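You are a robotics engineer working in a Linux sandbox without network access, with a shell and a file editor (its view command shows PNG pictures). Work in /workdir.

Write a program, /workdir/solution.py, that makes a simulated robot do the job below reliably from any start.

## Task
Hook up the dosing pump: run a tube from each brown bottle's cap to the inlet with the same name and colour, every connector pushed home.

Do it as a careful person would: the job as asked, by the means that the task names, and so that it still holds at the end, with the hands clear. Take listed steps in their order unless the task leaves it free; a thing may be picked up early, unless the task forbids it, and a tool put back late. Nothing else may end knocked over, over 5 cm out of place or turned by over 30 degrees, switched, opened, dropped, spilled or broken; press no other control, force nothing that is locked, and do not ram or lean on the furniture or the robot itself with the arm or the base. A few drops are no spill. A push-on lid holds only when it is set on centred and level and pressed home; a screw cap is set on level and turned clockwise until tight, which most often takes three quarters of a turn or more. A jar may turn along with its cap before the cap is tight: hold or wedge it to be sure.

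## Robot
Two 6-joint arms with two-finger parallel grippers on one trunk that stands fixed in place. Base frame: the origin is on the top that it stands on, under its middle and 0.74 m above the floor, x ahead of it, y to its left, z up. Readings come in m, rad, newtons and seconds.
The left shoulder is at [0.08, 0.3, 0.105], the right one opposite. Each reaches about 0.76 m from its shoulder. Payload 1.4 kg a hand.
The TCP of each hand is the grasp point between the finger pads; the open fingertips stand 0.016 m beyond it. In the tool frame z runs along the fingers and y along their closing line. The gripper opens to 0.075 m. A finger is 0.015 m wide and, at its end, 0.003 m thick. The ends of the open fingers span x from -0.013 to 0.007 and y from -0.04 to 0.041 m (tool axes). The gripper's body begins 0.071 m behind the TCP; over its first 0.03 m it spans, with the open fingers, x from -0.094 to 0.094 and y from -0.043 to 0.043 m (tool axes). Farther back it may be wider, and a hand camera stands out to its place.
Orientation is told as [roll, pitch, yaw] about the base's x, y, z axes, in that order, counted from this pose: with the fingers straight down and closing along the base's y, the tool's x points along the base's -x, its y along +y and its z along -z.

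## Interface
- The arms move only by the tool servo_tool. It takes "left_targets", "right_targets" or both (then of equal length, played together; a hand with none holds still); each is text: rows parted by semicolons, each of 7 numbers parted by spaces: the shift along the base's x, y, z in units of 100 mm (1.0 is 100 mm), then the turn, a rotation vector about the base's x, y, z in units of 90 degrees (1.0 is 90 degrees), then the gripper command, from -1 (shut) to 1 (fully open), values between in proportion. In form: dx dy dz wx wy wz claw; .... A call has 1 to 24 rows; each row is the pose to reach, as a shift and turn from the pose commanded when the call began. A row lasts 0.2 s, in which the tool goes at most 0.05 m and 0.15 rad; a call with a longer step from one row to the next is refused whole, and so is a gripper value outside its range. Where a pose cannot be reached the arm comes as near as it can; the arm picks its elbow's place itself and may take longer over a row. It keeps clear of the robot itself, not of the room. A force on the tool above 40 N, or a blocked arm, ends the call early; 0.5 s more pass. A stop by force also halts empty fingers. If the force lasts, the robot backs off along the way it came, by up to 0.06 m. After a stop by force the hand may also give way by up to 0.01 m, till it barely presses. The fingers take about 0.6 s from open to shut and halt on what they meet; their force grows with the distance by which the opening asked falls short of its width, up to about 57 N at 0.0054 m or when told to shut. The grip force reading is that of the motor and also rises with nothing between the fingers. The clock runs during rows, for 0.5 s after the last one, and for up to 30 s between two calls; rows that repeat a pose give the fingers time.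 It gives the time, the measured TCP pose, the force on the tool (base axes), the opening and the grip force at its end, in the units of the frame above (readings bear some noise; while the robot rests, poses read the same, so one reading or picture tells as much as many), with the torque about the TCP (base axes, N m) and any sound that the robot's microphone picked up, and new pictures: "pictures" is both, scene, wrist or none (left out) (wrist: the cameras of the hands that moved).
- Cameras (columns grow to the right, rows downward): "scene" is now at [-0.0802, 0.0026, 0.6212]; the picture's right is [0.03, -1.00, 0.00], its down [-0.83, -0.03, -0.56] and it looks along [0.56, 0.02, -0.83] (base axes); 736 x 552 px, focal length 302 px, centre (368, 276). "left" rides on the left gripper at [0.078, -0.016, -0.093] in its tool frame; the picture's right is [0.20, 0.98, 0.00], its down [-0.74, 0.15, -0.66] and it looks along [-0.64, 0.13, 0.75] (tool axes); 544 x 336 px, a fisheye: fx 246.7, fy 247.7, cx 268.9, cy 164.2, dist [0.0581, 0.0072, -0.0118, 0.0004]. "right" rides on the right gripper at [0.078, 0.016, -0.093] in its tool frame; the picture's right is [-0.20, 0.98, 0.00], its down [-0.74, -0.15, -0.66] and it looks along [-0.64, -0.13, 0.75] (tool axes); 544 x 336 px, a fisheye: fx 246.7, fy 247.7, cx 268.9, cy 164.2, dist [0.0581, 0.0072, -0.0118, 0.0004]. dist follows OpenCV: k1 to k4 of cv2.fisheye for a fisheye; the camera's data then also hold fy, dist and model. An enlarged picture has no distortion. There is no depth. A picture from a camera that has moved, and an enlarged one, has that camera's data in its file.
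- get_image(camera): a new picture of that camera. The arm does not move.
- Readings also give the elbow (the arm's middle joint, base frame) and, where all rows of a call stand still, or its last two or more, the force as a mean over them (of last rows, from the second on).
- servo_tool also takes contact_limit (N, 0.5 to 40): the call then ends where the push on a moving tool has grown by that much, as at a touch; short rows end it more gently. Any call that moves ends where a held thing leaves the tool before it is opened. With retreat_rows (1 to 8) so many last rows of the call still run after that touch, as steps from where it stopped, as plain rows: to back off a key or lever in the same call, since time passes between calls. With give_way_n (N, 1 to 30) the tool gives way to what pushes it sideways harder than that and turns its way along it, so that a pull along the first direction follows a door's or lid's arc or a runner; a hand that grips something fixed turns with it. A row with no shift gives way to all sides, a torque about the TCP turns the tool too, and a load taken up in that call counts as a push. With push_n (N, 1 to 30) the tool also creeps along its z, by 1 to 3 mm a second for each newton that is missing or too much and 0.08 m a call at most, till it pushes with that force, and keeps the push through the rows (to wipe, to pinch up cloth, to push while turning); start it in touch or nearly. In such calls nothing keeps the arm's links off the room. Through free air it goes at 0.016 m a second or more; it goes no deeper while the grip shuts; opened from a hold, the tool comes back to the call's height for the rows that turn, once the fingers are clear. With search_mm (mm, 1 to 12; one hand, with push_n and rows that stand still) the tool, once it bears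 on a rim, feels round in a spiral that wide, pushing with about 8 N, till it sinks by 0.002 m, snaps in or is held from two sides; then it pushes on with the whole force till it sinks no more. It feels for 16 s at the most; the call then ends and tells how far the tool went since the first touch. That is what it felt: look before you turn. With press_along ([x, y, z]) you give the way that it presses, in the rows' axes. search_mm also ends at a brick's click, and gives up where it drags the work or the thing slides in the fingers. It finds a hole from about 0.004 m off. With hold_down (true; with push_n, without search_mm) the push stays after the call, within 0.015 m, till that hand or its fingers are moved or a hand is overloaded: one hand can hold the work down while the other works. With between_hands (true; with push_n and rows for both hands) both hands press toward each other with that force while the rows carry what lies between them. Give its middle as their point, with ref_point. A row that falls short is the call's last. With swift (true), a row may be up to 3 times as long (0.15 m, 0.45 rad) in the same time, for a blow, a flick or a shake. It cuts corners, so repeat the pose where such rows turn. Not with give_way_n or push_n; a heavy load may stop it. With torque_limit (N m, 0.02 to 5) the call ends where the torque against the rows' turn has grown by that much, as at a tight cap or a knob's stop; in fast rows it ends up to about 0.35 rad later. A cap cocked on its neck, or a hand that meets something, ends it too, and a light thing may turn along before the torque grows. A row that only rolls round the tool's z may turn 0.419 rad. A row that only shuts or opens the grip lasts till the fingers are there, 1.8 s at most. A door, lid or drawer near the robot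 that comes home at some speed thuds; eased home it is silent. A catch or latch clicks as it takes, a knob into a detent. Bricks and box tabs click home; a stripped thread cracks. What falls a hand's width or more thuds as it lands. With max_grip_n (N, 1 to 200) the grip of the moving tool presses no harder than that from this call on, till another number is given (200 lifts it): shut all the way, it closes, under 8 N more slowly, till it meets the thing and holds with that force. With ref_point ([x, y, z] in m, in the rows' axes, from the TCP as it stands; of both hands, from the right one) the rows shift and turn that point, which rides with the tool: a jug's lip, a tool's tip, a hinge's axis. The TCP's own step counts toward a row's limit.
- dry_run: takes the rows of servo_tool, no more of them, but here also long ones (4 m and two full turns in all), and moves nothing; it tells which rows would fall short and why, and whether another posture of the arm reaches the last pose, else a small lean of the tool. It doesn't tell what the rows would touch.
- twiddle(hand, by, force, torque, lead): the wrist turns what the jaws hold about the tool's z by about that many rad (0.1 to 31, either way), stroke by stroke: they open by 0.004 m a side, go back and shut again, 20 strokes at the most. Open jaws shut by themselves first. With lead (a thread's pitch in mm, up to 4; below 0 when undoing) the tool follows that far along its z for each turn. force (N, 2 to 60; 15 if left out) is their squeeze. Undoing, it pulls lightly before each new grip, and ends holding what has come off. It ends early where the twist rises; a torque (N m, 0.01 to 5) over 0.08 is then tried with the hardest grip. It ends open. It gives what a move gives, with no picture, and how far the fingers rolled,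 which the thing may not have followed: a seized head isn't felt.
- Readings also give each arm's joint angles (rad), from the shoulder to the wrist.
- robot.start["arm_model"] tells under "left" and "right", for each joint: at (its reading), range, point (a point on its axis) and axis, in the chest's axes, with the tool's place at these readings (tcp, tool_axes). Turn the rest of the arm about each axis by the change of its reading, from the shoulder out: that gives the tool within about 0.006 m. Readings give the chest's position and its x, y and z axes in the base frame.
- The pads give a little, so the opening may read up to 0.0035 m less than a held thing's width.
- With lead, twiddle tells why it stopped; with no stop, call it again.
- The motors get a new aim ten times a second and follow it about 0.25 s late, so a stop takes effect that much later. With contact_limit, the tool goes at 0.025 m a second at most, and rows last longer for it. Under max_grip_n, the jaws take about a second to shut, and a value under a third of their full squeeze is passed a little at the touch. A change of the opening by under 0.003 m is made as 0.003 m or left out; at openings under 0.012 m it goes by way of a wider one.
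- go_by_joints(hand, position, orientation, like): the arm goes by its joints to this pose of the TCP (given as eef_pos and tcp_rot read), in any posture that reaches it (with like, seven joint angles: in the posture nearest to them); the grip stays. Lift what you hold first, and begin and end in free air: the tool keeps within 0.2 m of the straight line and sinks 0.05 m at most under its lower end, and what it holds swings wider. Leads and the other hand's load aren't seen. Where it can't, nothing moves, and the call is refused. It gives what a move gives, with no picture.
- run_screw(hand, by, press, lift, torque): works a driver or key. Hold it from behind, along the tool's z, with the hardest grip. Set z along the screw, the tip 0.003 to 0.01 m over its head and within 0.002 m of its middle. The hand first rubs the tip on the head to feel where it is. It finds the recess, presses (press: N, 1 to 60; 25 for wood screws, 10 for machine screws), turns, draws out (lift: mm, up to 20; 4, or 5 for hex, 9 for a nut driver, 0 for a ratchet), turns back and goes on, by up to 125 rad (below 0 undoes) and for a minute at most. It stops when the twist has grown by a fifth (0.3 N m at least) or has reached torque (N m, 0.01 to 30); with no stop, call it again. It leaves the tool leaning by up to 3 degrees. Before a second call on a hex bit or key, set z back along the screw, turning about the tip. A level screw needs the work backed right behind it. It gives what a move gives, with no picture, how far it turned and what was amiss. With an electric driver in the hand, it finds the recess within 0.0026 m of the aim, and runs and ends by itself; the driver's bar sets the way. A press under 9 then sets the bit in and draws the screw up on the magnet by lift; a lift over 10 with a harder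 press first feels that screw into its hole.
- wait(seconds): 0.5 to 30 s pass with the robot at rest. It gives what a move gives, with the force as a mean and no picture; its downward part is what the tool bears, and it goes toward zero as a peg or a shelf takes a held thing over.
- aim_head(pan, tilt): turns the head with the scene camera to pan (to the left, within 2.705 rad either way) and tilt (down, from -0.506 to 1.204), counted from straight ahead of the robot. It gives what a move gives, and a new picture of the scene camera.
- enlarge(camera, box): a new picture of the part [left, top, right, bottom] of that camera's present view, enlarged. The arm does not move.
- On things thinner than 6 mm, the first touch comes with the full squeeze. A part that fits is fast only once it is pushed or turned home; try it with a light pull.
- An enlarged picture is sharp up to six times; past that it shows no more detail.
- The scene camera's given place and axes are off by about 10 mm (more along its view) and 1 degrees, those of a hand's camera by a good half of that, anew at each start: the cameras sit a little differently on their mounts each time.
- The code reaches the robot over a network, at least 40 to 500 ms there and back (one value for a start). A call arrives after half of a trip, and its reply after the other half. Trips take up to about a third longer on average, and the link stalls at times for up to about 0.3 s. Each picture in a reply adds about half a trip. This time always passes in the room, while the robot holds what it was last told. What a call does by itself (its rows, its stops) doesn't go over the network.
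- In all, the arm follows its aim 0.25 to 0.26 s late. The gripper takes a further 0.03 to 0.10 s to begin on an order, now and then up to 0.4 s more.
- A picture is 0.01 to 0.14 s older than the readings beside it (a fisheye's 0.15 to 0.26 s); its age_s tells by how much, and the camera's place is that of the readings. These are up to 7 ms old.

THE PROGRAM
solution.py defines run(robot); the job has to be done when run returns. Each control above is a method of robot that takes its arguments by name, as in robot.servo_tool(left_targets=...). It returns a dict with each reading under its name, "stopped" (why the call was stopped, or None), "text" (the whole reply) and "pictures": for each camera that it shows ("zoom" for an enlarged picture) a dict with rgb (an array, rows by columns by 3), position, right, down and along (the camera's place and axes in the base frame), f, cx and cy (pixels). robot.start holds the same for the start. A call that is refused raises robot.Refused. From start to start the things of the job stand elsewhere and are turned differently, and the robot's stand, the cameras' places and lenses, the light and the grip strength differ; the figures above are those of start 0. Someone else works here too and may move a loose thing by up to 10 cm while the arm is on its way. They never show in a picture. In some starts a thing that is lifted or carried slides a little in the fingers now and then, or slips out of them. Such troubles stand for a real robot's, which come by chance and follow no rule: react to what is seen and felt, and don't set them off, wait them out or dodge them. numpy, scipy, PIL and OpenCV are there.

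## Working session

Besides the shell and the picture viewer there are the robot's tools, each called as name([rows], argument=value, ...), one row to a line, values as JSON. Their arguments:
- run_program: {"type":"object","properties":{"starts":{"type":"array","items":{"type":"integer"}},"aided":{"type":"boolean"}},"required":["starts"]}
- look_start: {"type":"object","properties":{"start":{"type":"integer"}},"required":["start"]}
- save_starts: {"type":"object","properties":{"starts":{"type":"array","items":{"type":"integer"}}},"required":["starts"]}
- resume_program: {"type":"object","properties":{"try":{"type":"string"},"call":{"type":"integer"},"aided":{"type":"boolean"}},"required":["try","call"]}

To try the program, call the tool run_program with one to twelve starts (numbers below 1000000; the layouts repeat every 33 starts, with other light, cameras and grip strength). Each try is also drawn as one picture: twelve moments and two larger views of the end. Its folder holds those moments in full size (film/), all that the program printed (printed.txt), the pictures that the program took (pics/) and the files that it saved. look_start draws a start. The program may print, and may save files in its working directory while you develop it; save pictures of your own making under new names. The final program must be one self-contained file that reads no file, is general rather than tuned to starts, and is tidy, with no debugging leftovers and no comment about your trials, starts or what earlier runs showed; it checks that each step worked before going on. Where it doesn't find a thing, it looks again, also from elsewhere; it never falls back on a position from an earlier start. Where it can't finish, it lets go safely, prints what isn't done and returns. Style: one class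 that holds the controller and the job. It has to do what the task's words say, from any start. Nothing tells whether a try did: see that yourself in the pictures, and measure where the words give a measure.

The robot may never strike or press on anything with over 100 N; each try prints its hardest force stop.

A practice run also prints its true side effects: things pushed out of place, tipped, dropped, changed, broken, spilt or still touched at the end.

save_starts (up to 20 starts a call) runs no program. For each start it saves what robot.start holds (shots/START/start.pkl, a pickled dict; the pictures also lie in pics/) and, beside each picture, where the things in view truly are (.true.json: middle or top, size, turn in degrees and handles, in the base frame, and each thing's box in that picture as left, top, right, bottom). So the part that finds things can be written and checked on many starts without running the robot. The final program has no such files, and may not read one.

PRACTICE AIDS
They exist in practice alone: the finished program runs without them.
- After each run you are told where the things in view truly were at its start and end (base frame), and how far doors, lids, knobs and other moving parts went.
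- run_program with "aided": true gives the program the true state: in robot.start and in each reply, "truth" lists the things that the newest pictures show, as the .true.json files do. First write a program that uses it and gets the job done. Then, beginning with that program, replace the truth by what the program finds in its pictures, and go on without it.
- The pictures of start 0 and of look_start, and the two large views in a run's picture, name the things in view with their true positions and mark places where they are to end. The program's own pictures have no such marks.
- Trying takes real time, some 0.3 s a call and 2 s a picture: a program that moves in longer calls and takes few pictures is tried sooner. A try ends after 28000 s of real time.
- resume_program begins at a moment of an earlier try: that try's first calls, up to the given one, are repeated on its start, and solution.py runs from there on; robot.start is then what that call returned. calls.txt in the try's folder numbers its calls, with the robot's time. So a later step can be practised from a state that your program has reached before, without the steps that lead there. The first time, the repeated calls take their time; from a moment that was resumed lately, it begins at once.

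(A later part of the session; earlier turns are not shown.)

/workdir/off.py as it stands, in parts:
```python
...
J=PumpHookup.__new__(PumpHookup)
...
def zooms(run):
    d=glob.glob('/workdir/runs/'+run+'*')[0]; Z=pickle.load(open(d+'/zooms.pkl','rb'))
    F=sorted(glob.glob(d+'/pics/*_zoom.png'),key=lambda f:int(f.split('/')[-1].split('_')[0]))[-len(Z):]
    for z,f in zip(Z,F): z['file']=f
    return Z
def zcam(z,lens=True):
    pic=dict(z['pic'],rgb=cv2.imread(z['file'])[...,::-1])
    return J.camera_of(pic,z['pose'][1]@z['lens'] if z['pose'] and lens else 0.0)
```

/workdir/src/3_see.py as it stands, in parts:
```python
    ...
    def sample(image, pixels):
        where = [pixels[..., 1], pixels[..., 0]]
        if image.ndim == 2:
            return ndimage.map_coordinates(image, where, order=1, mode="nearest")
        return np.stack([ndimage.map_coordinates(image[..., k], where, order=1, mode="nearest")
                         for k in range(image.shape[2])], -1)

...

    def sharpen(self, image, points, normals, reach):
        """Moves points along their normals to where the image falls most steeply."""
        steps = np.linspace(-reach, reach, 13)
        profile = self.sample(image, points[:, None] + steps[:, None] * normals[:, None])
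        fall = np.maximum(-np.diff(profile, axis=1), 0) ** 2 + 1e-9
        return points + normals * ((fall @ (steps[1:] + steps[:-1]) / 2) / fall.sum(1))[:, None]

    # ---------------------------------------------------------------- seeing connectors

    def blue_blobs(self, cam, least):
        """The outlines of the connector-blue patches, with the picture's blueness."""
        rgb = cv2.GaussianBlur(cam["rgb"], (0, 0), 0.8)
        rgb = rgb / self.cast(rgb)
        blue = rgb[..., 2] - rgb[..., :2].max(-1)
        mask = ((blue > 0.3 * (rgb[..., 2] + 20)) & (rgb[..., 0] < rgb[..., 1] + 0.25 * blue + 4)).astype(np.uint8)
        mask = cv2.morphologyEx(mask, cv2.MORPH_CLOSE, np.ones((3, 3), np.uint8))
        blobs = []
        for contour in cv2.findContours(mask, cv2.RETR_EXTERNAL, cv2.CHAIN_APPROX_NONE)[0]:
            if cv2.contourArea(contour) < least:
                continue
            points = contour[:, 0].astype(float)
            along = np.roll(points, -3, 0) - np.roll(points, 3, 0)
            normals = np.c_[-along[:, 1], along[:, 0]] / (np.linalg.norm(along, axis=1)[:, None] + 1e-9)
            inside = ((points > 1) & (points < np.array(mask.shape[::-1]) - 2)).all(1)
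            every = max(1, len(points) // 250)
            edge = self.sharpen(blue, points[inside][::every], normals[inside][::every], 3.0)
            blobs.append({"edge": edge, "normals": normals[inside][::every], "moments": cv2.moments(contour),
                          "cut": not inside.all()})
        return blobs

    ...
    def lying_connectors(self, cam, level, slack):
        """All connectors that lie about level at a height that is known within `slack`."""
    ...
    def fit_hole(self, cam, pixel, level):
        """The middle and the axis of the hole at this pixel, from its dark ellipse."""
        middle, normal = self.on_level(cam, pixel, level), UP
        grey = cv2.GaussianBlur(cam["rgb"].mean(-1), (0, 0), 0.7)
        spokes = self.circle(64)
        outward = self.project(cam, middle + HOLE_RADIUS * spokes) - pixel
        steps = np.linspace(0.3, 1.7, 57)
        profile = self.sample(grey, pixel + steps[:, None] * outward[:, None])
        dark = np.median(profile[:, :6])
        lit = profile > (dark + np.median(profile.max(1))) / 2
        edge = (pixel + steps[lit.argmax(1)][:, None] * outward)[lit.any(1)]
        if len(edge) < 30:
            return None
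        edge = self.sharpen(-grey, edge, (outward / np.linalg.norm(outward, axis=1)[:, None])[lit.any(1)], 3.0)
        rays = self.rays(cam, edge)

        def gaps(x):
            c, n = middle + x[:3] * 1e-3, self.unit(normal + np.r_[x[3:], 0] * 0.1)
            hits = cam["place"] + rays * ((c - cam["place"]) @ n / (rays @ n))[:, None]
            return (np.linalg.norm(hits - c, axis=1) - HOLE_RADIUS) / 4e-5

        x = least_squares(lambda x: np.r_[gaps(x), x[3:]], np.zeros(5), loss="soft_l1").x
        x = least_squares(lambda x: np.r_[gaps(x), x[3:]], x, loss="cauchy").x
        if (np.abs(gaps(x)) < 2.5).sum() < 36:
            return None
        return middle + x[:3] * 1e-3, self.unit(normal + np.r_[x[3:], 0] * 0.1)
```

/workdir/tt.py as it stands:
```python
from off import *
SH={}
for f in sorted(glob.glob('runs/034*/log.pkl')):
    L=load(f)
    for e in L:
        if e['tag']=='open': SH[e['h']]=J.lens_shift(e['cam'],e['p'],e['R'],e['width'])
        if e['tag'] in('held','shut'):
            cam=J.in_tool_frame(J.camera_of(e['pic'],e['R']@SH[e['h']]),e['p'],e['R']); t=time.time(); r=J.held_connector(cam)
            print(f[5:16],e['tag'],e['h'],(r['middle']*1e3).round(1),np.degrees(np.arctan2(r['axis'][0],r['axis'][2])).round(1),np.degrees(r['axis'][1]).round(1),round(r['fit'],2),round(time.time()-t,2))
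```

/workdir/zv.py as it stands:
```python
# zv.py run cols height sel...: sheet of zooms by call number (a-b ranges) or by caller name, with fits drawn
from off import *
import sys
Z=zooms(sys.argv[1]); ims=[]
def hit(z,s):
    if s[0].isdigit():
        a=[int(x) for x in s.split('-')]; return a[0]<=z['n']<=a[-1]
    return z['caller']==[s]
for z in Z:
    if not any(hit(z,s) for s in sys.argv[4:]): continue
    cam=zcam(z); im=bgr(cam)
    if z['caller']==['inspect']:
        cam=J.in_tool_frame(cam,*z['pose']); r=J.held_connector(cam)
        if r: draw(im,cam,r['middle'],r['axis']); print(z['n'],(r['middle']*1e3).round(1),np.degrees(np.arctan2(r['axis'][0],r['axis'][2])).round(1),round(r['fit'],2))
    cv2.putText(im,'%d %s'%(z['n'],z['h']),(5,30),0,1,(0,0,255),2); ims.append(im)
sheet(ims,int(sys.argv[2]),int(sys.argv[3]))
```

```bash
cd /workdir && python3 zv.py 039 4 480 136 151-165 187-194; grep -A9 "swing left" runs/039_start0/log.txt | grep -e corner -e swing | cut -c1-100 | head -22
```

```text
136 [-2.3 -1.3 16.8] 16.9 0.68
151 [-4.  -0.5 21.5] 15.3 0.53
156 [-3.3 -1.1 19.1] 17.5 0.68
187 [-3.4 -1.2 18.9] 17.9 0.68
  84   134 swing left 0.21
  91   146     corner (13.5 0.1 22.6) F [-1.6  1.2 -0.8] w 0.01
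  92   147     corner (12.1 0.2 21.9) F [ 0.2  0.8 -0.4] w 0.0
  93   148     corner (-3.5 1.4 21.2) F [0.7 0.1 2. ] w 0.0
  94   150     corner (-4.8 0.4 21.9) F [7.  0.4 5.5] w 0.0
  95   152     corner (-5.0 0.8 18.2) F [5.2 0.3 3.5] w 0.0
  96   153     corner (-5.2 1.5 16.6) F [ 4.8 -0.1  2.6] w 0.0
  97   155     corner (-4.4 2.0 16.9) F [ 1.2 -1.   0.7] w 0.0
 120   193 swing left 0.21
 127   205     corner (7.0 0.1 19.7) F [-0.4  0.4 -0.9] w 0.0102
 128   206     corner (7.3 0.5 19.5) F [-0.7 -0.2  0. ] w 0.011
 129   208     corner (-1.1 -1.7 19.7) F [2.4 0.6 1.9] w 0.0112
 130   210     corner (-4.5 -2.6 21.1) F [6.8 0.8 3.1] w 0.0112
 131   212     corner (-4.9 -2.0 20.1) F [4.6 0.1 2. ] w 0.0112
 132   213     corner (-5.3 -1.7 19.1) F [ 4.8 -1.1  1.4] w 0.0112
 133   215     corner (-4.6 -2.1 19.1) F [2.6 0.3 1.4] w 0.0104
```

View /workdir/v/a.png

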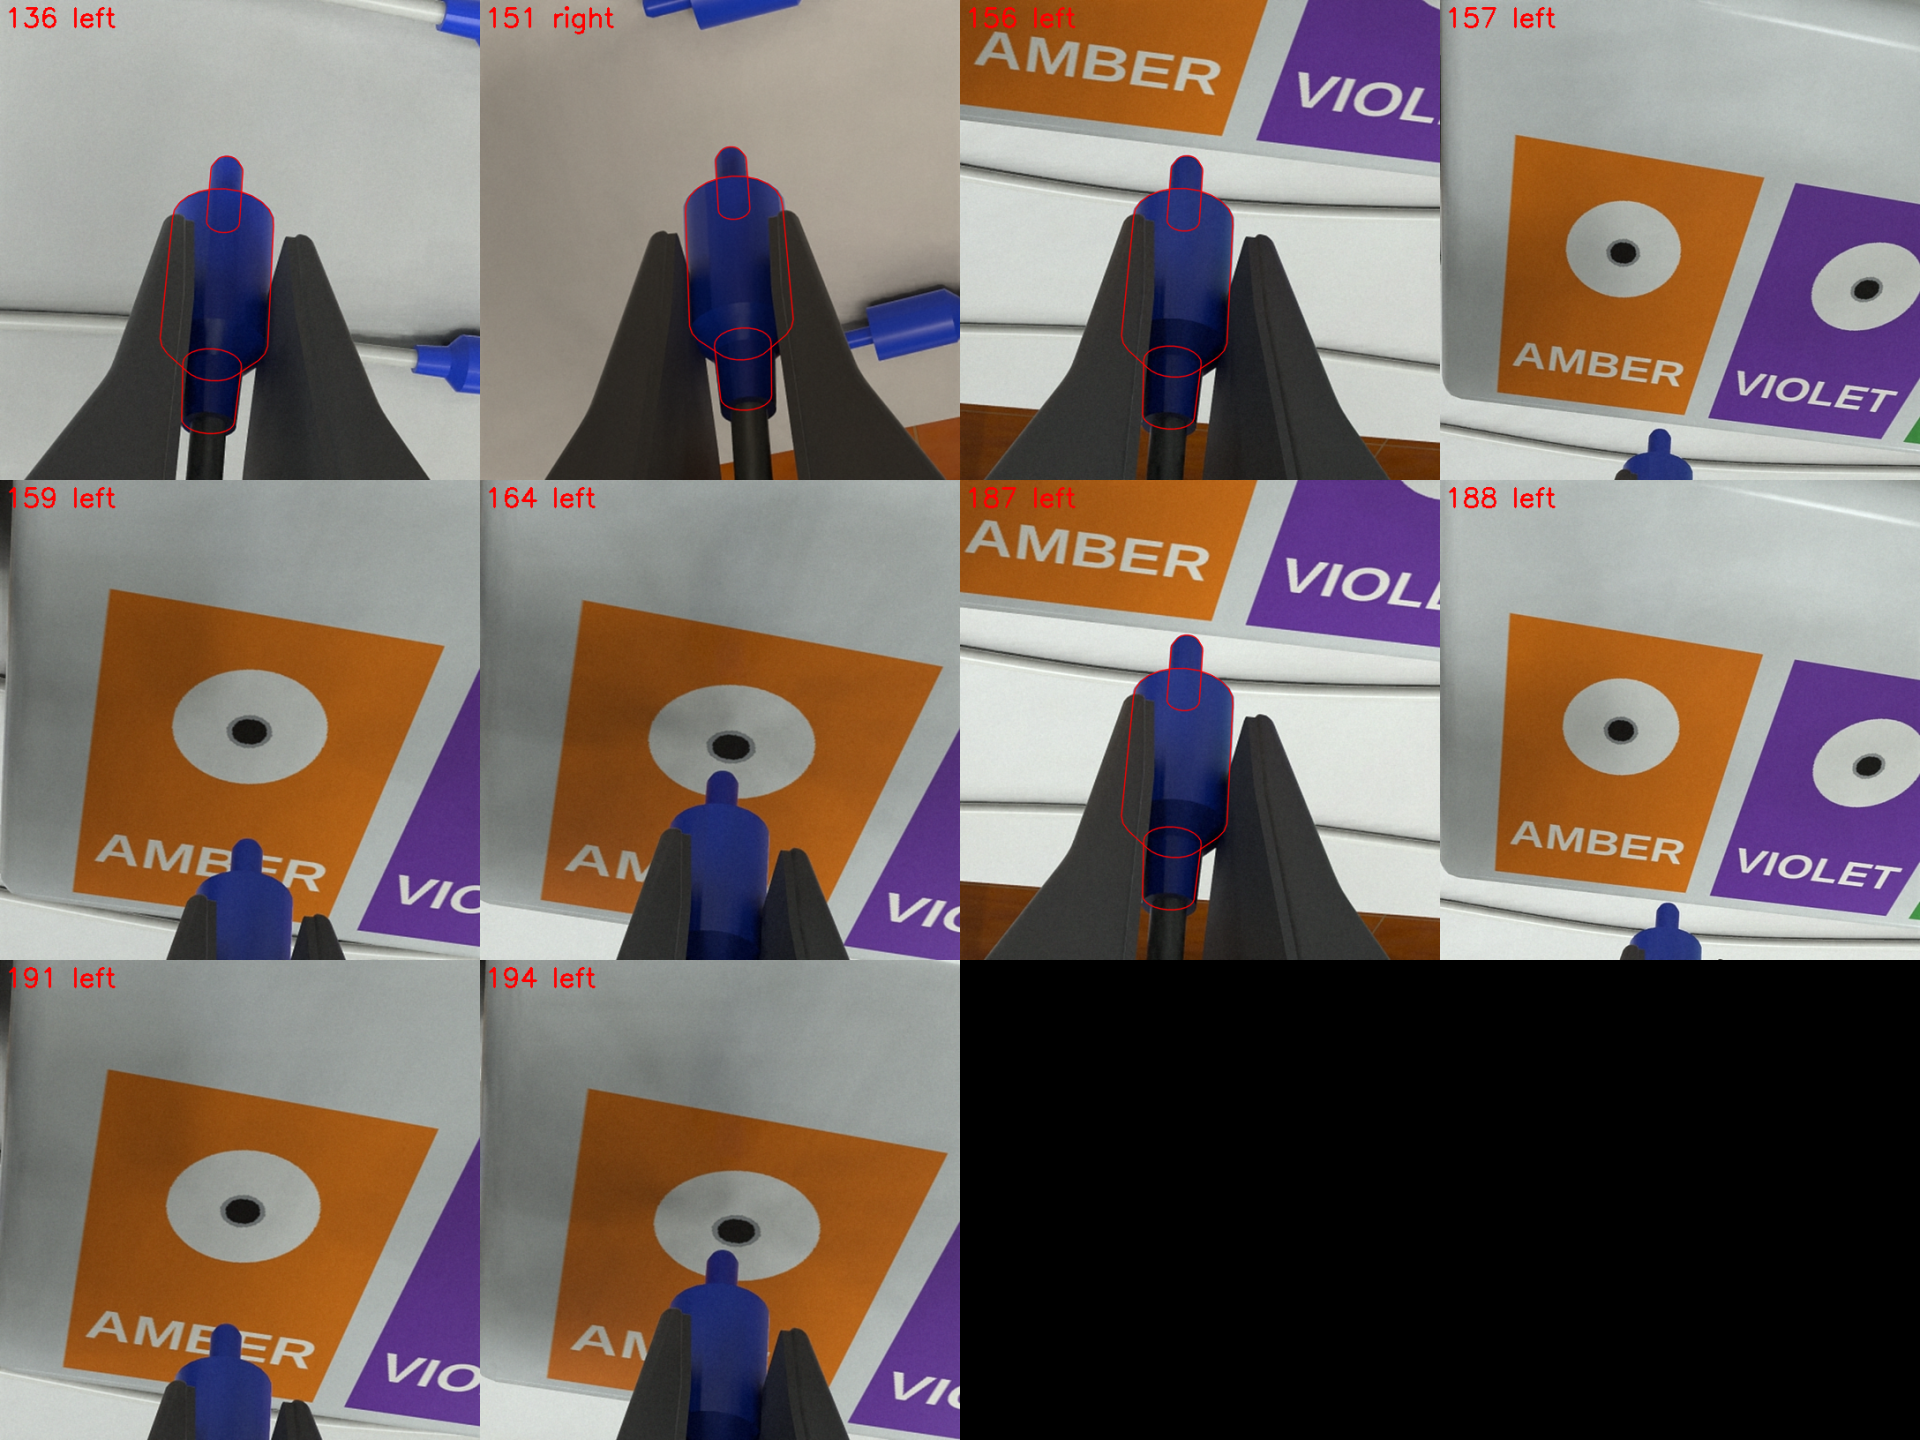

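```bash
cd /workdir && python3 - <<'E'
s=open('src/3_see.py').read()
old=s[s.index("    def sharpen"):s.index("    # ---------------------------------------------------------------- seeing connectors")]
new='''    def sharpen(self, rgb, points, normals):
        """Moves points along their normals to where the colour changes most steeply."""
        steps = np.linspace(-3, 3, 13)
        for _ in range(2):
            profile = self.sample(rgb, points[:, None] + steps[:, None] * normals[:, None])
            change = (np.diff(profile, axis=1) ** 2).sum(-1) + 1e-9
            points = points + normals * ((change @ (steps[1:] + steps[:-1]) / 2) / change.sum(1))[:, None]
        return points

'''
s=s.replace(old,new)
s=s.replace("edge = self.sharpen(blue, points[inside][::every], normals[inside][::every], 3.0)","edge = self.sharpen(rgb, points[inside][::every], normals[inside][::every])")
s=s.replace('''            blobs.append({"edge": edge, "normals": normals[inside][::every], "moments": cv2.moments(contour),
                          "cut": not inside.all()})''','''            blobs.append({"edge": edge, "moments": cv2.moments(contour), "cut": not inside.all()})''')
s=s.replace("edge = self.sharpen(-grey, edge, (outward / np.linalg.norm(outward, axis=1)[:, None])[lit.any(1)], 3.0)","edge = self.sharpen(grey[..., None], edge, (outward / np.linalg.norm(outward, axis=1)[:, None])[lit.any(1)])")
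open('src/3_see.py','w').write(s)
E
python3 zv.py 039 4 480 inspect;  python3 zv.py 036 4 480 inspect; python3 tt.py; cat > tt2.py <<'E'
from off import *
for z in zooms('039'):
    if z['caller']==['pick']:
        cam=zcam(z); print(z['n'],[((c['middle']*1e3).round(1).tolist(),round(float(c['fit']),2)) for c in J.lying_connectors(cam,0.006,0.01)])
    if z['caller']==['survey'] and z['n']<40:
        cam=zcam(z); print(z['n'],[((c['middle'][:2]*1e3).round(1).tolist(),round(float(c['fit']),2)) for c in J.lying_connectors(cam,0.006,0.0005)])
E
python3 tt2.py
```

```text
136 [-3.1 -1.  18.2] 17.2 0.67
151 [-2.7 -0.2 19.5] 15.2 0.55
156 [-3.  -1.1 18.8] 17.1 0.66
187 [-3.3 -1.1 18.8] 17.6 0.68
209 [-2.2 -1.  18.5] 17.4 0.67
94 [-2.4 -1.1 17.3] 16.2 0.64
135 [-0.8 -1.  18. ] 10.2 0.6
034_start12 shut left [ 7.5 -0.7 13.1] 58.8 1.7 0.81 0.42
034_start12 shut right [ 5.8  0.8 13.9] 56.8 -0.2 0.9 0.46
034_start12 held left [ 7.6 -1.  13.7] 58.8 1.8 0.86 0.42
034_start12 held right [ 5.3  0.4 14.2] 56.7 -0.4 0.89 0.39
034_start22 shut left [ 4.  -0.1 12.4] 58.3 1.0 0.82 0.31
034_start22 shut right [ 5.5  0.4 14.2] 62.0 0.6 0.78 0.44
034_start22 held left [ 3.9  1.5 12.2] 58.6 0.9 0.87 0.3
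034_start22 held right [ 5.3  0.4 14.1] 62.1 0.0 0.79 0.41
034_start26 shut left [ 3.9 -0.3 13.1] 57.3 1.1 0.8 0.34
034_start26 shut right [ 4.1  0.2 14.4] 60.6 -0.3 0.79 0.32
034_start26 held left [ 2.9  0.5 13.2] 57.3 1.3 0.92 0.28
034_start26 held right [ 3.7  0.4 14.6] 58.3 -0.7 0.84 0.35
034_start5/ shut left [ 2.7 -0.7 15.9] 56.2 0.1 0.79 0.39
034_start5/ shut right [ 6.   0.4 13.9] 58.0 -0.7 0.83 0.35
034_start5/ held left [ 2.7  1.  15.7] 56.6 0.8 0.86 0.33
034_start5/ held right [ 5.7  0.7 13.6] 57.8 -1.1 0.89 0.33
5 [([265.9, 306.5], 0.84), ([308.2, 338.5], 0.91), ([383.4, 355.3], 0.95)]
6 [([215.3, -188.0], 0.57), ([249.3, -265.0], 0.76), ([303.7, -158.7], 0.8), ([391.7, -141.0], 0.71)]
37 [([265.8, 306.5], 0.82), ([308.1, 339.0], 0.89), ([383.3, 355.3], 0.93)]
38 [([215.3, -188.0], 0.57), ([249.3, -265.0], 0.78), ([303.8, -158.4], 0.81), ([391.7, -141.0], 0.71)]
41 [([273.9, -278.5, 13.1], 1.0)]
46 [([273.0, -275.7, 12.8], 1.0)]
49 [([272.9, -274.5, 12.7], 1.0)]
65 [([324.8, 118.5, 6.4], 1.0)]
70 [([323.2, 120.0, 5.7], 1.0)]
73 [([322.8, 120.8, 5.4], 1.0)]
104 [([268.6, 285.4, 4.9], 1.0), ([239.6, 276.3, 4.2], 0.95)]
107 [([236.3, 277.1, 2.4], 0.93)]
110 [([235.4, 279.2, 3.4], 0.94)]
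```

```bash
cd /workdir && ls && wc -l src/* && cat src/0_head.py src/1_math.py src/2_move.py
```

```text
base.py
dev.py
e1.py
e10.py
e11.py
e12.py
e13.py
e14.py
e15.py
e16.py
e2.py
e3.py
e4.py
e5.py
e6.py
e7.py
e8.py
e9.py
fake.py
feas.py
feas2.py
feas3.py
feas4.py
feas5.py
feas6.py
grid.py
kin.py
last.sh
lg.sh
meas.py
mk.py
mont.py
off.py
ortho.py
p1.py
p2.py
p3.py
p4.py
p5.py
pics
runs
shots
solution.py
src
start0
t1.py
t2.py
t3.py
t4.py
t5.py
tt.py
tt2.py
v
zs.py
zv.py
   77 src/0_head.py
   77 src/1_math.py
  140 src/2_move.py
  215 src/3_see.py
   57 src/4_see2.py
  120 src/5_survey.py
  161 src/6_pick.py
  137 src/7_plug.py
  104 src/8_job.py
 1088 total
"""Hooks up the dosing pump: one tube from each bottle's cap to the inlet of the same colour.

Each hand takes one end of a tube, swings the connector round in its fingers against a bottle rack
until the spigot points along the fingers, and pushes it into its socket until it snaps.
"""
import re

import cv2
import numpy as np
from scipy import ndimage
from scipy.optimize import least_squares, linear_sum_assignment
from scipy.spatial import ConvexHull
from scipy.spatial.transform import Rotation

HANDS = ("left", "right")
SIDE = {"left": 1, "right": -1}
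OTHER = {"left": "right", "right": "left"}
AHEAD, LEFT, UP = np.eye(3)
FLAT = np.array([1.0, 1.0, 0.0])
TCP = np.zeros(3)
FINGERS_DOWN = np.diag([-1.0, 1.0, -1.0])

# The arm: base yaw, shoulder, elbow, wrist pitch, wrist swing, roll.
SHOULDER = (0.02, 0.105)
UPPER_ARM, FOREARM, FOREARM_BEND, WRIST = 0.2641, 0.2522, 0.2402, 0.074
TCP_OFFSET = np.array([0.044, 0.0, 0.1663])
JOINT_LOW = np.array([-2.583, -1.536, 0.035, -1.536, -1.536, -2.059])
JOINT_HIGH = np.array([2.583, 2.059, 3.054, 1.536, 1.536, 2.059])
JOINT_MARGIN = 0.05
JOINT_STIFFNESS = np.array([78.0, 78.0, 75.0, 9.0, 9.0, 5.0])

# The hand in its tool frame; its shape as balls (x, y, z, radius), for a finger with y from its pad.
FULL_OPENING = 0.075
FINGER_APEX = np.array([-0.005, 0.0, 0.016])
FINGER_CORNER = np.array([0.007, 0.0, 0.016])
FINGER_BALLS = np.array([(-0.003, 0.0, 0.012, 0.004), (0.004, 0.003, 0.0, 0.004), (0.002, 0.005, -0.015, 0.006),
                         (0.0, 0.008, -0.032, 0.008), (-0.002, 0.013, -0.05, 0.011), (-0.016, 0.003, 0.0, 0.004),
                         (-0.03, 0.005, -0.016, 0.006), (-0.046, 0.008, -0.035, 0.008),
                         (-0.066, 0.011, -0.052, 0.01), (-0.084, 0.013, -0.06, 0.011)])
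BODY_BALLS = np.array([(x, y, -0.076, 0.013) for x in (-0.082, -0.056, -0.03, -0.003) for y in (-0.031, 0.031)]
                      + [(-0.044, 0.0, z, 0.031) for z in (-0.1, -0.13, -0.16)] + [(-0.082, 0.0, -0.097, 0.014)])
CAMERA_BALLS = np.array([(0.086, 0.018, -0.103, 0.019)] + [(x, 0.14 * x + 0.006, -0.112, 0.009)
                                                           for x in (0.0, 0.02, 0.04, 0.06)])

# A connector as (place along its axis, radius): spigot, barrel with taper, sleeve.
CONNECTOR = (((0.018, 0.00143), (0.017, 0.00193), (0.009, 0.00193)),
             ((0.009, 0.00594), (-0.008, 0.00594), (-0.011, 0.0032)),
             ((-0.011, 0.0032), (-0.018, 0.0028)))
SPIGOT_TIP, BARREL_FACE, BARREL_RADIUS = 0.018, 0.009, 0.006
TUBE_SPAN = 0.494
HOLE_RADIUS = 0.0024
SOCKET_HEIGHT = {"cap": 0.104, "inlet": 0.078}
RACK_HALF_DEPTH = 0.043

# The angle between the fingers and the spigot when a connector is taken from the table.
PICK_ANGLE = np.radians(62)


class PumpHookup:
    """The controller of both arms and the job that they do."""

    def __init__(self, robot):
        self.robot = robot
        self.now = robot.start
        self.sounds = ""
        self.opening = dict.fromkeys(HANDS, FULL_OPENING)
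        self.held = dict.fromkeys(HANDS)
        self.lens = {hand: np.zeros(3) for hand in HANDS}
        self.bias = {hand: np.zeros(3) for hand in HANDS}
        self.mount = {hand: self.in_tool_frame(self.camera_of(robot.start["pictures"][hand]), *self.pose(hand))
                      for hand in HANDS}
        self.head = None
        self.sockets, self.pairs, self.obstacles, self.lying, self.misses = [], [], [], [], []
        self.lane = {}
        self.row = 0.0
        self.middle = 0.0

    # ---------------------------------------------------------------- geometry

    @staticmethod
    def unit(v):
        return np.asarray(v, float) / np.linalg.norm(v)

    @staticmethod
    def turn(vector):
        return Rotation.from_rotvec(vector).as_matrix()

    @staticmethod
    def turn_of(R):
        return Rotation.from_matrix(R).as_rotvec()

    @staticmethod
    def heading(angle):
        return np.array([np.cos(angle), np.sin(angle), 0.0])

    @staticmethod
    def grip_axes(axis, camera_side, angle):
        """Tool axes that hold a spigot along `axis`, at `angle` from the fingers."""
        z = np.cos(angle) * axis - np.sin(angle) * camera_side
        x = np.sin(angle) * axis + np.cos(angle) * camera_side
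        return np.c_[x, np.cross(z, x), z]

    @staticmethod
    def arm_base(hand):
        return np.array([0.06, 0.3 * SIDE[hand], 0.0])

    def joints_for(self, hand, p, R):
        """Closed-form inverse kinematics; NaN where the pose is out of reach."""
        w = p - R @ TCP_OFFSET - self.arm_base(hand)
        yaw = np.arctan2(w[1], w[0])
        out, left = self.heading(yaw), self.heading(yaw + np.pi / 2)
        x, z = R[:, 0], R[:, 2]
        pitch = np.arctan2(-z[2], z @ out)
        under = -np.sin(pitch) * out - np.cos(pitch) * UP
        roll = np.arctan2(x @ np.cross(z, under), x @ under)
        a = w @ out - WRIST * np.cos(pitch) - SHOULDER[0]
        b = w[2] + WRIST * np.sin(pitch) - SHOULDER[1]
        d = np.hypot(a, b)
        if not abs(UPPER_ARM - FOREARM) < d < UPPER_ARM + FOREARM:
            return np.full(6, np.nan)
        shoulder = np.arctan2(a, b) - np.arccos((UPPER_ARM**2 + d * d - FOREARM**2) / (2 * UPPER_ARM * d))
        elbow = np.pi + FOREARM_BEND - np.arccos((UPPER_ARM**2 + FOREARM**2 - d * d) / (2 * UPPER_ARM * FOREARM))
        wrist = (pitch - shoulder - elbow + 1.5 * np.pi) % (2 * np.pi) - np.pi
        return np.array([yaw, shoulder, elbow, wrist, np.arcsin(np.clip(z @ left, -1, 1)), roll])

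    def chain(self, hand, q):
        """The TCP's pose and each joint's place and axis."""
        out, left = self.heading(q[0]), self.heading(q[0] + np.pi / 2)
        pitches = np.cumsum([q[1] - np.pi / 2, q[2] - FOREARM_BEND, q[3] + FOREARM_BEND, np.pi / 2])
        upper, fore, link, under = (np.cos(a) * out - np.sin(a) * UP for a in pitches)
        base = self.arm_base(hand)
        shoulder = base + SHOULDER[0] * out + SHOULDER[1] * UP
        elbow = shoulder + UPPER_ARM * upper
        pitch_joint = elbow + FOREARM * fore
        wrist = pitch_joint + WRIST * link
        z = np.cos(q[4]) * link + np.sin(q[4]) * left
        x = np.cos(q[5]) * under + np.sin(q[5]) * np.cross(z, under)
        R = np.c_[x, np.cross(z, x), z]
        places = np.array([base, shoulder, elbow, pitch_joint, wrist, wrist])
        return wrist + R @ TCP_OFFSET, R, places, np.array([UP, left, left, left, -under, z])

    def jacobian(self, hand, q, point):
        """Motion of a point that is given in the tool frame, per joint."""
        p, R, places, axes = self.chain(hand, q)
        return np.vstack([np.cross(axes, p + R @ point - places).T, axes.T])

    def yielding(self, hand, q, point, force):
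        """How far the soft joints must be led for that point to press with this force."""
        return self.jacobian(hand, q, point)[:3].T @ force / JOINT_STIFFNESS

    @staticmethod
    def joint_room(q):
        return -1.0 if np.isnan(q).any() else min((q - JOINT_LOW).min(), (JOINT_HIGH - q).min())

    # ---------------------------------------------------------------- moving

    def call(self, control, **arguments):
        reply = getattr(self.robot, control)(**arguments)
        if "left_eef_pos" in reply:
            self.now = reply
        self.sounds += " ".join(line for line in reply["text"].splitlines() if line.startswith("heard"))
        return reply

    def pose(self, hand):
        R = Rotation.from_euler("xyz", self.now[hand + "_tcp_rot"]).as_matrix() @ FINGERS_DOWN
        return np.array(self.now[hand + "_eef_pos"]), R

    def where(self, hand, point=TCP):
        p, R = self.pose(hand)
        return p + R @ point

    def joints(self, hand):
        return self.joints_for(hand, *self.pose(hand))

    def force(self, hand):
        return np.array(self.now[hand + "_wrist_force"])

    def rows(self, hand, track):
        """The poses of a track as rows, counted from its first pose."""
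        p0, R0 = track[0]
        claw = 2 * self.opening[hand] / FULL_OPENING - 1
        rows = (np.r_[(p - p0) * 10, self.turn_of(R @ R0.T) / (np.pi / 2), claw] for p, R in track[1:])
        return ";".join(" ".join(f"{x:.5f}" for x in row) for row in rows)

    def play(self, paths, pace=1.0, rest=0, **options):
        """Runs through joint waypoints; each path begins where its arm's command stands. Tells why it stopped."""
        tracks = {hand: [self.chain(hand, path[0])[:2]] for hand, path in paths.items()}
        for leg in range(max(map(len, paths.values())) - 1):
            ends = {hand: (path[min(leg, len(path) - 1)], path[min(leg + 1, len(path) - 1)])
                    for hand, path in paths.items()}
            count = 1
            for hand, (a, b) in ends.items():
                for q in np.linspace(a, b, 5):
                    speed = self.jacobian(hand, q, TCP) @ (b - a) / pace
                    count = max(count, np.linalg.norm(speed[:3]) / 0.04, np.linalg.norm(speed[3:]) / 0.12)
            for hand, (a, b) in ends.items():
                tracks[hand] += [self.chain(hand, q)[:2] for q in np.linspace(a, b, int(np.ceil(count)) + 1)[1:]]
        for track in tracks.values():
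            track += track[-1:] * rest
        for first in range(0, min(map(len, tracks.values())) - 1, 24):
            rows = {hand + "_targets": self.rows(hand, track[first:first + 25]) for hand, track in tracks.items()}
            stopped = self.call("servo_tool", **rows, **options)["stopped"]
            if stopped:
                return stopped
        return None

    def go(self, goals, **options):
        """Takes each hand from where it is through its joint waypoints."""
        return self.play({hand: [self.joints(hand), *path] for hand, path in goals.items()}, **options)

    def reach(self, hand, place, R, point=TCP):
        """Joints that bring a point of the tool to a place, with the hand leaning outward as far as it must."""
        across = self.unit(np.cross(place - self.arm_base(hand), UP))
        for lean in np.arange(0, 1.9, 0.02):
            leaned = self.turn(lean * across) @ R
            q = self.joints_for(hand, place - leaned @ point, leaned)
            if q[3] < JOINT_HIGH[3] - JOINT_MARGIN:
                return np.clip(q, JOINT_LOW + JOINT_MARGIN, JOINT_HIGH - JOINT_MARGIN)
        raise RuntimeError(f"the {hand} hand cannot reach {place.round(2)}")

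    def upright(self, hand, place, camera_side=None):
        """Joints for the fingers down at a place, with the camera toward the arm's base or as given."""
        if camera_side is None:
            camera_side = self.unit((self.arm_base(hand) - place) * FLAT)
        return self.reach(hand, place, self.grip_axes(-UP, camera_side, 0.0))

    def shift(self, hand, step, **options):
        p, R = self.pose(hand)
        return self.go({hand: [self.reach(hand, p + step * part, R) for part in (0.5, 1.0)]}, **options)

    def settle(self, hand, place, R, point=TCP, tolerance=0.001):
        """Goes to a pose and makes up for what the soft joints leave out."""
        for _ in range(4):
            stopped = self.go({hand: [self.reach(hand, place, R, point)]}, pace=0.5, rest=1)
            if stopped or np.linalg.norm(self.where(hand, point) - place) < tolerance:
                break

    def grip(self, hand, opening, **options):
        self.opening[hand] = opening
        self.go({hand: []}, rest=3, **options)

    def holds(self, hand):
        """Whether the fingers still have a barrel between them."""
        if self.held[hand] and not 0.008 < self.now[hand + "_width"] < 0.0128:
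            self.say(f"the {hand} hand has lost its connector")
            self.held[hand] = None
        return self.held[hand] is not None

    def rise(self, hands):
        """Takes these hands straight up to where they can travel."""
        low = {hand: self.pose(hand) for hand in hands if self.where(hand)[2] < 0.09}
        if low:
            self.go({hand: [self.reach(hand, p + UP * (0.1 - p[2]) * part, R) for part in (0.3, 1.0)]
                     for hand, (p, R) in low.items()})

    def park(self, hands):
        """Swings these hands out to the sides, clear of the work and of the head's view."""
        self.rise(hands)
        goals = {hand: [np.array([0.9 * SIDE[hand], -0.1, 1.5, 1.0, 0.0, 0.0])] for hand in hands}
        if any(np.abs(goals[hand][0] - self.joints(hand)).max() > 0.1 for hand in hands):
            self.go(goals)

    def standby(self, hand, beside):
        """Joints for waiting in front of the bottles, a tube's slack away from the work at this y."""
        return self.upright(hand, np.array([self.row + 0.17, beside + 0.26 * SIDE[hand], 0.13]) + self.bias[hand])

    def make_room(self, hand, y):
        """Gets the other hand out of the way of this one's work at this y."""
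        other = OTHER[hand]
        self.rise(HANDS)
        if not self.held[other]:
            self.park([other])
        elif (y - self.where(other)[1]) * SIDE[hand] < 0.24:
            self.go({other: [self.standby(other, y)]}, pace=0.7)

    def clearance(self, hand, p, R, opening):
        """The least distance between the hand and what stands on the bench."""
        finger = FINGER_BALLS + [0, opening / 2, 0, 0]
        balls = np.vstack([finger, finger * [1, -1, 1, 1], BODY_BALLS, CAMERA_BALLS * [1, -SIDE[hand], 1, 1]])
        return (self.distance_to_obstacles(p + balls[:, :3] @ R.T) - balls[:, 3]).min()

    def distance_to_obstacles(self, points):
        distances = []
        for middle, along, half, radius, top in self.obstacles:
            local = np.abs((points - middle) @ np.c_[along, np.cross(UP, along)]) - half
            aside = np.linalg.norm(np.maximum(local, 0), axis=1) + np.minimum(local.max(1), 0) - radius
            gaps = np.c_[aside, points[:, 2] - top]
            distances.append(np.linalg.norm(np.maximum(gaps, 0), axis=1) + np.minimum(gaps.max(1), 0))
        return np.min(distances, 0)

    @staticmethod
    def say(message):
        print(message)
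```

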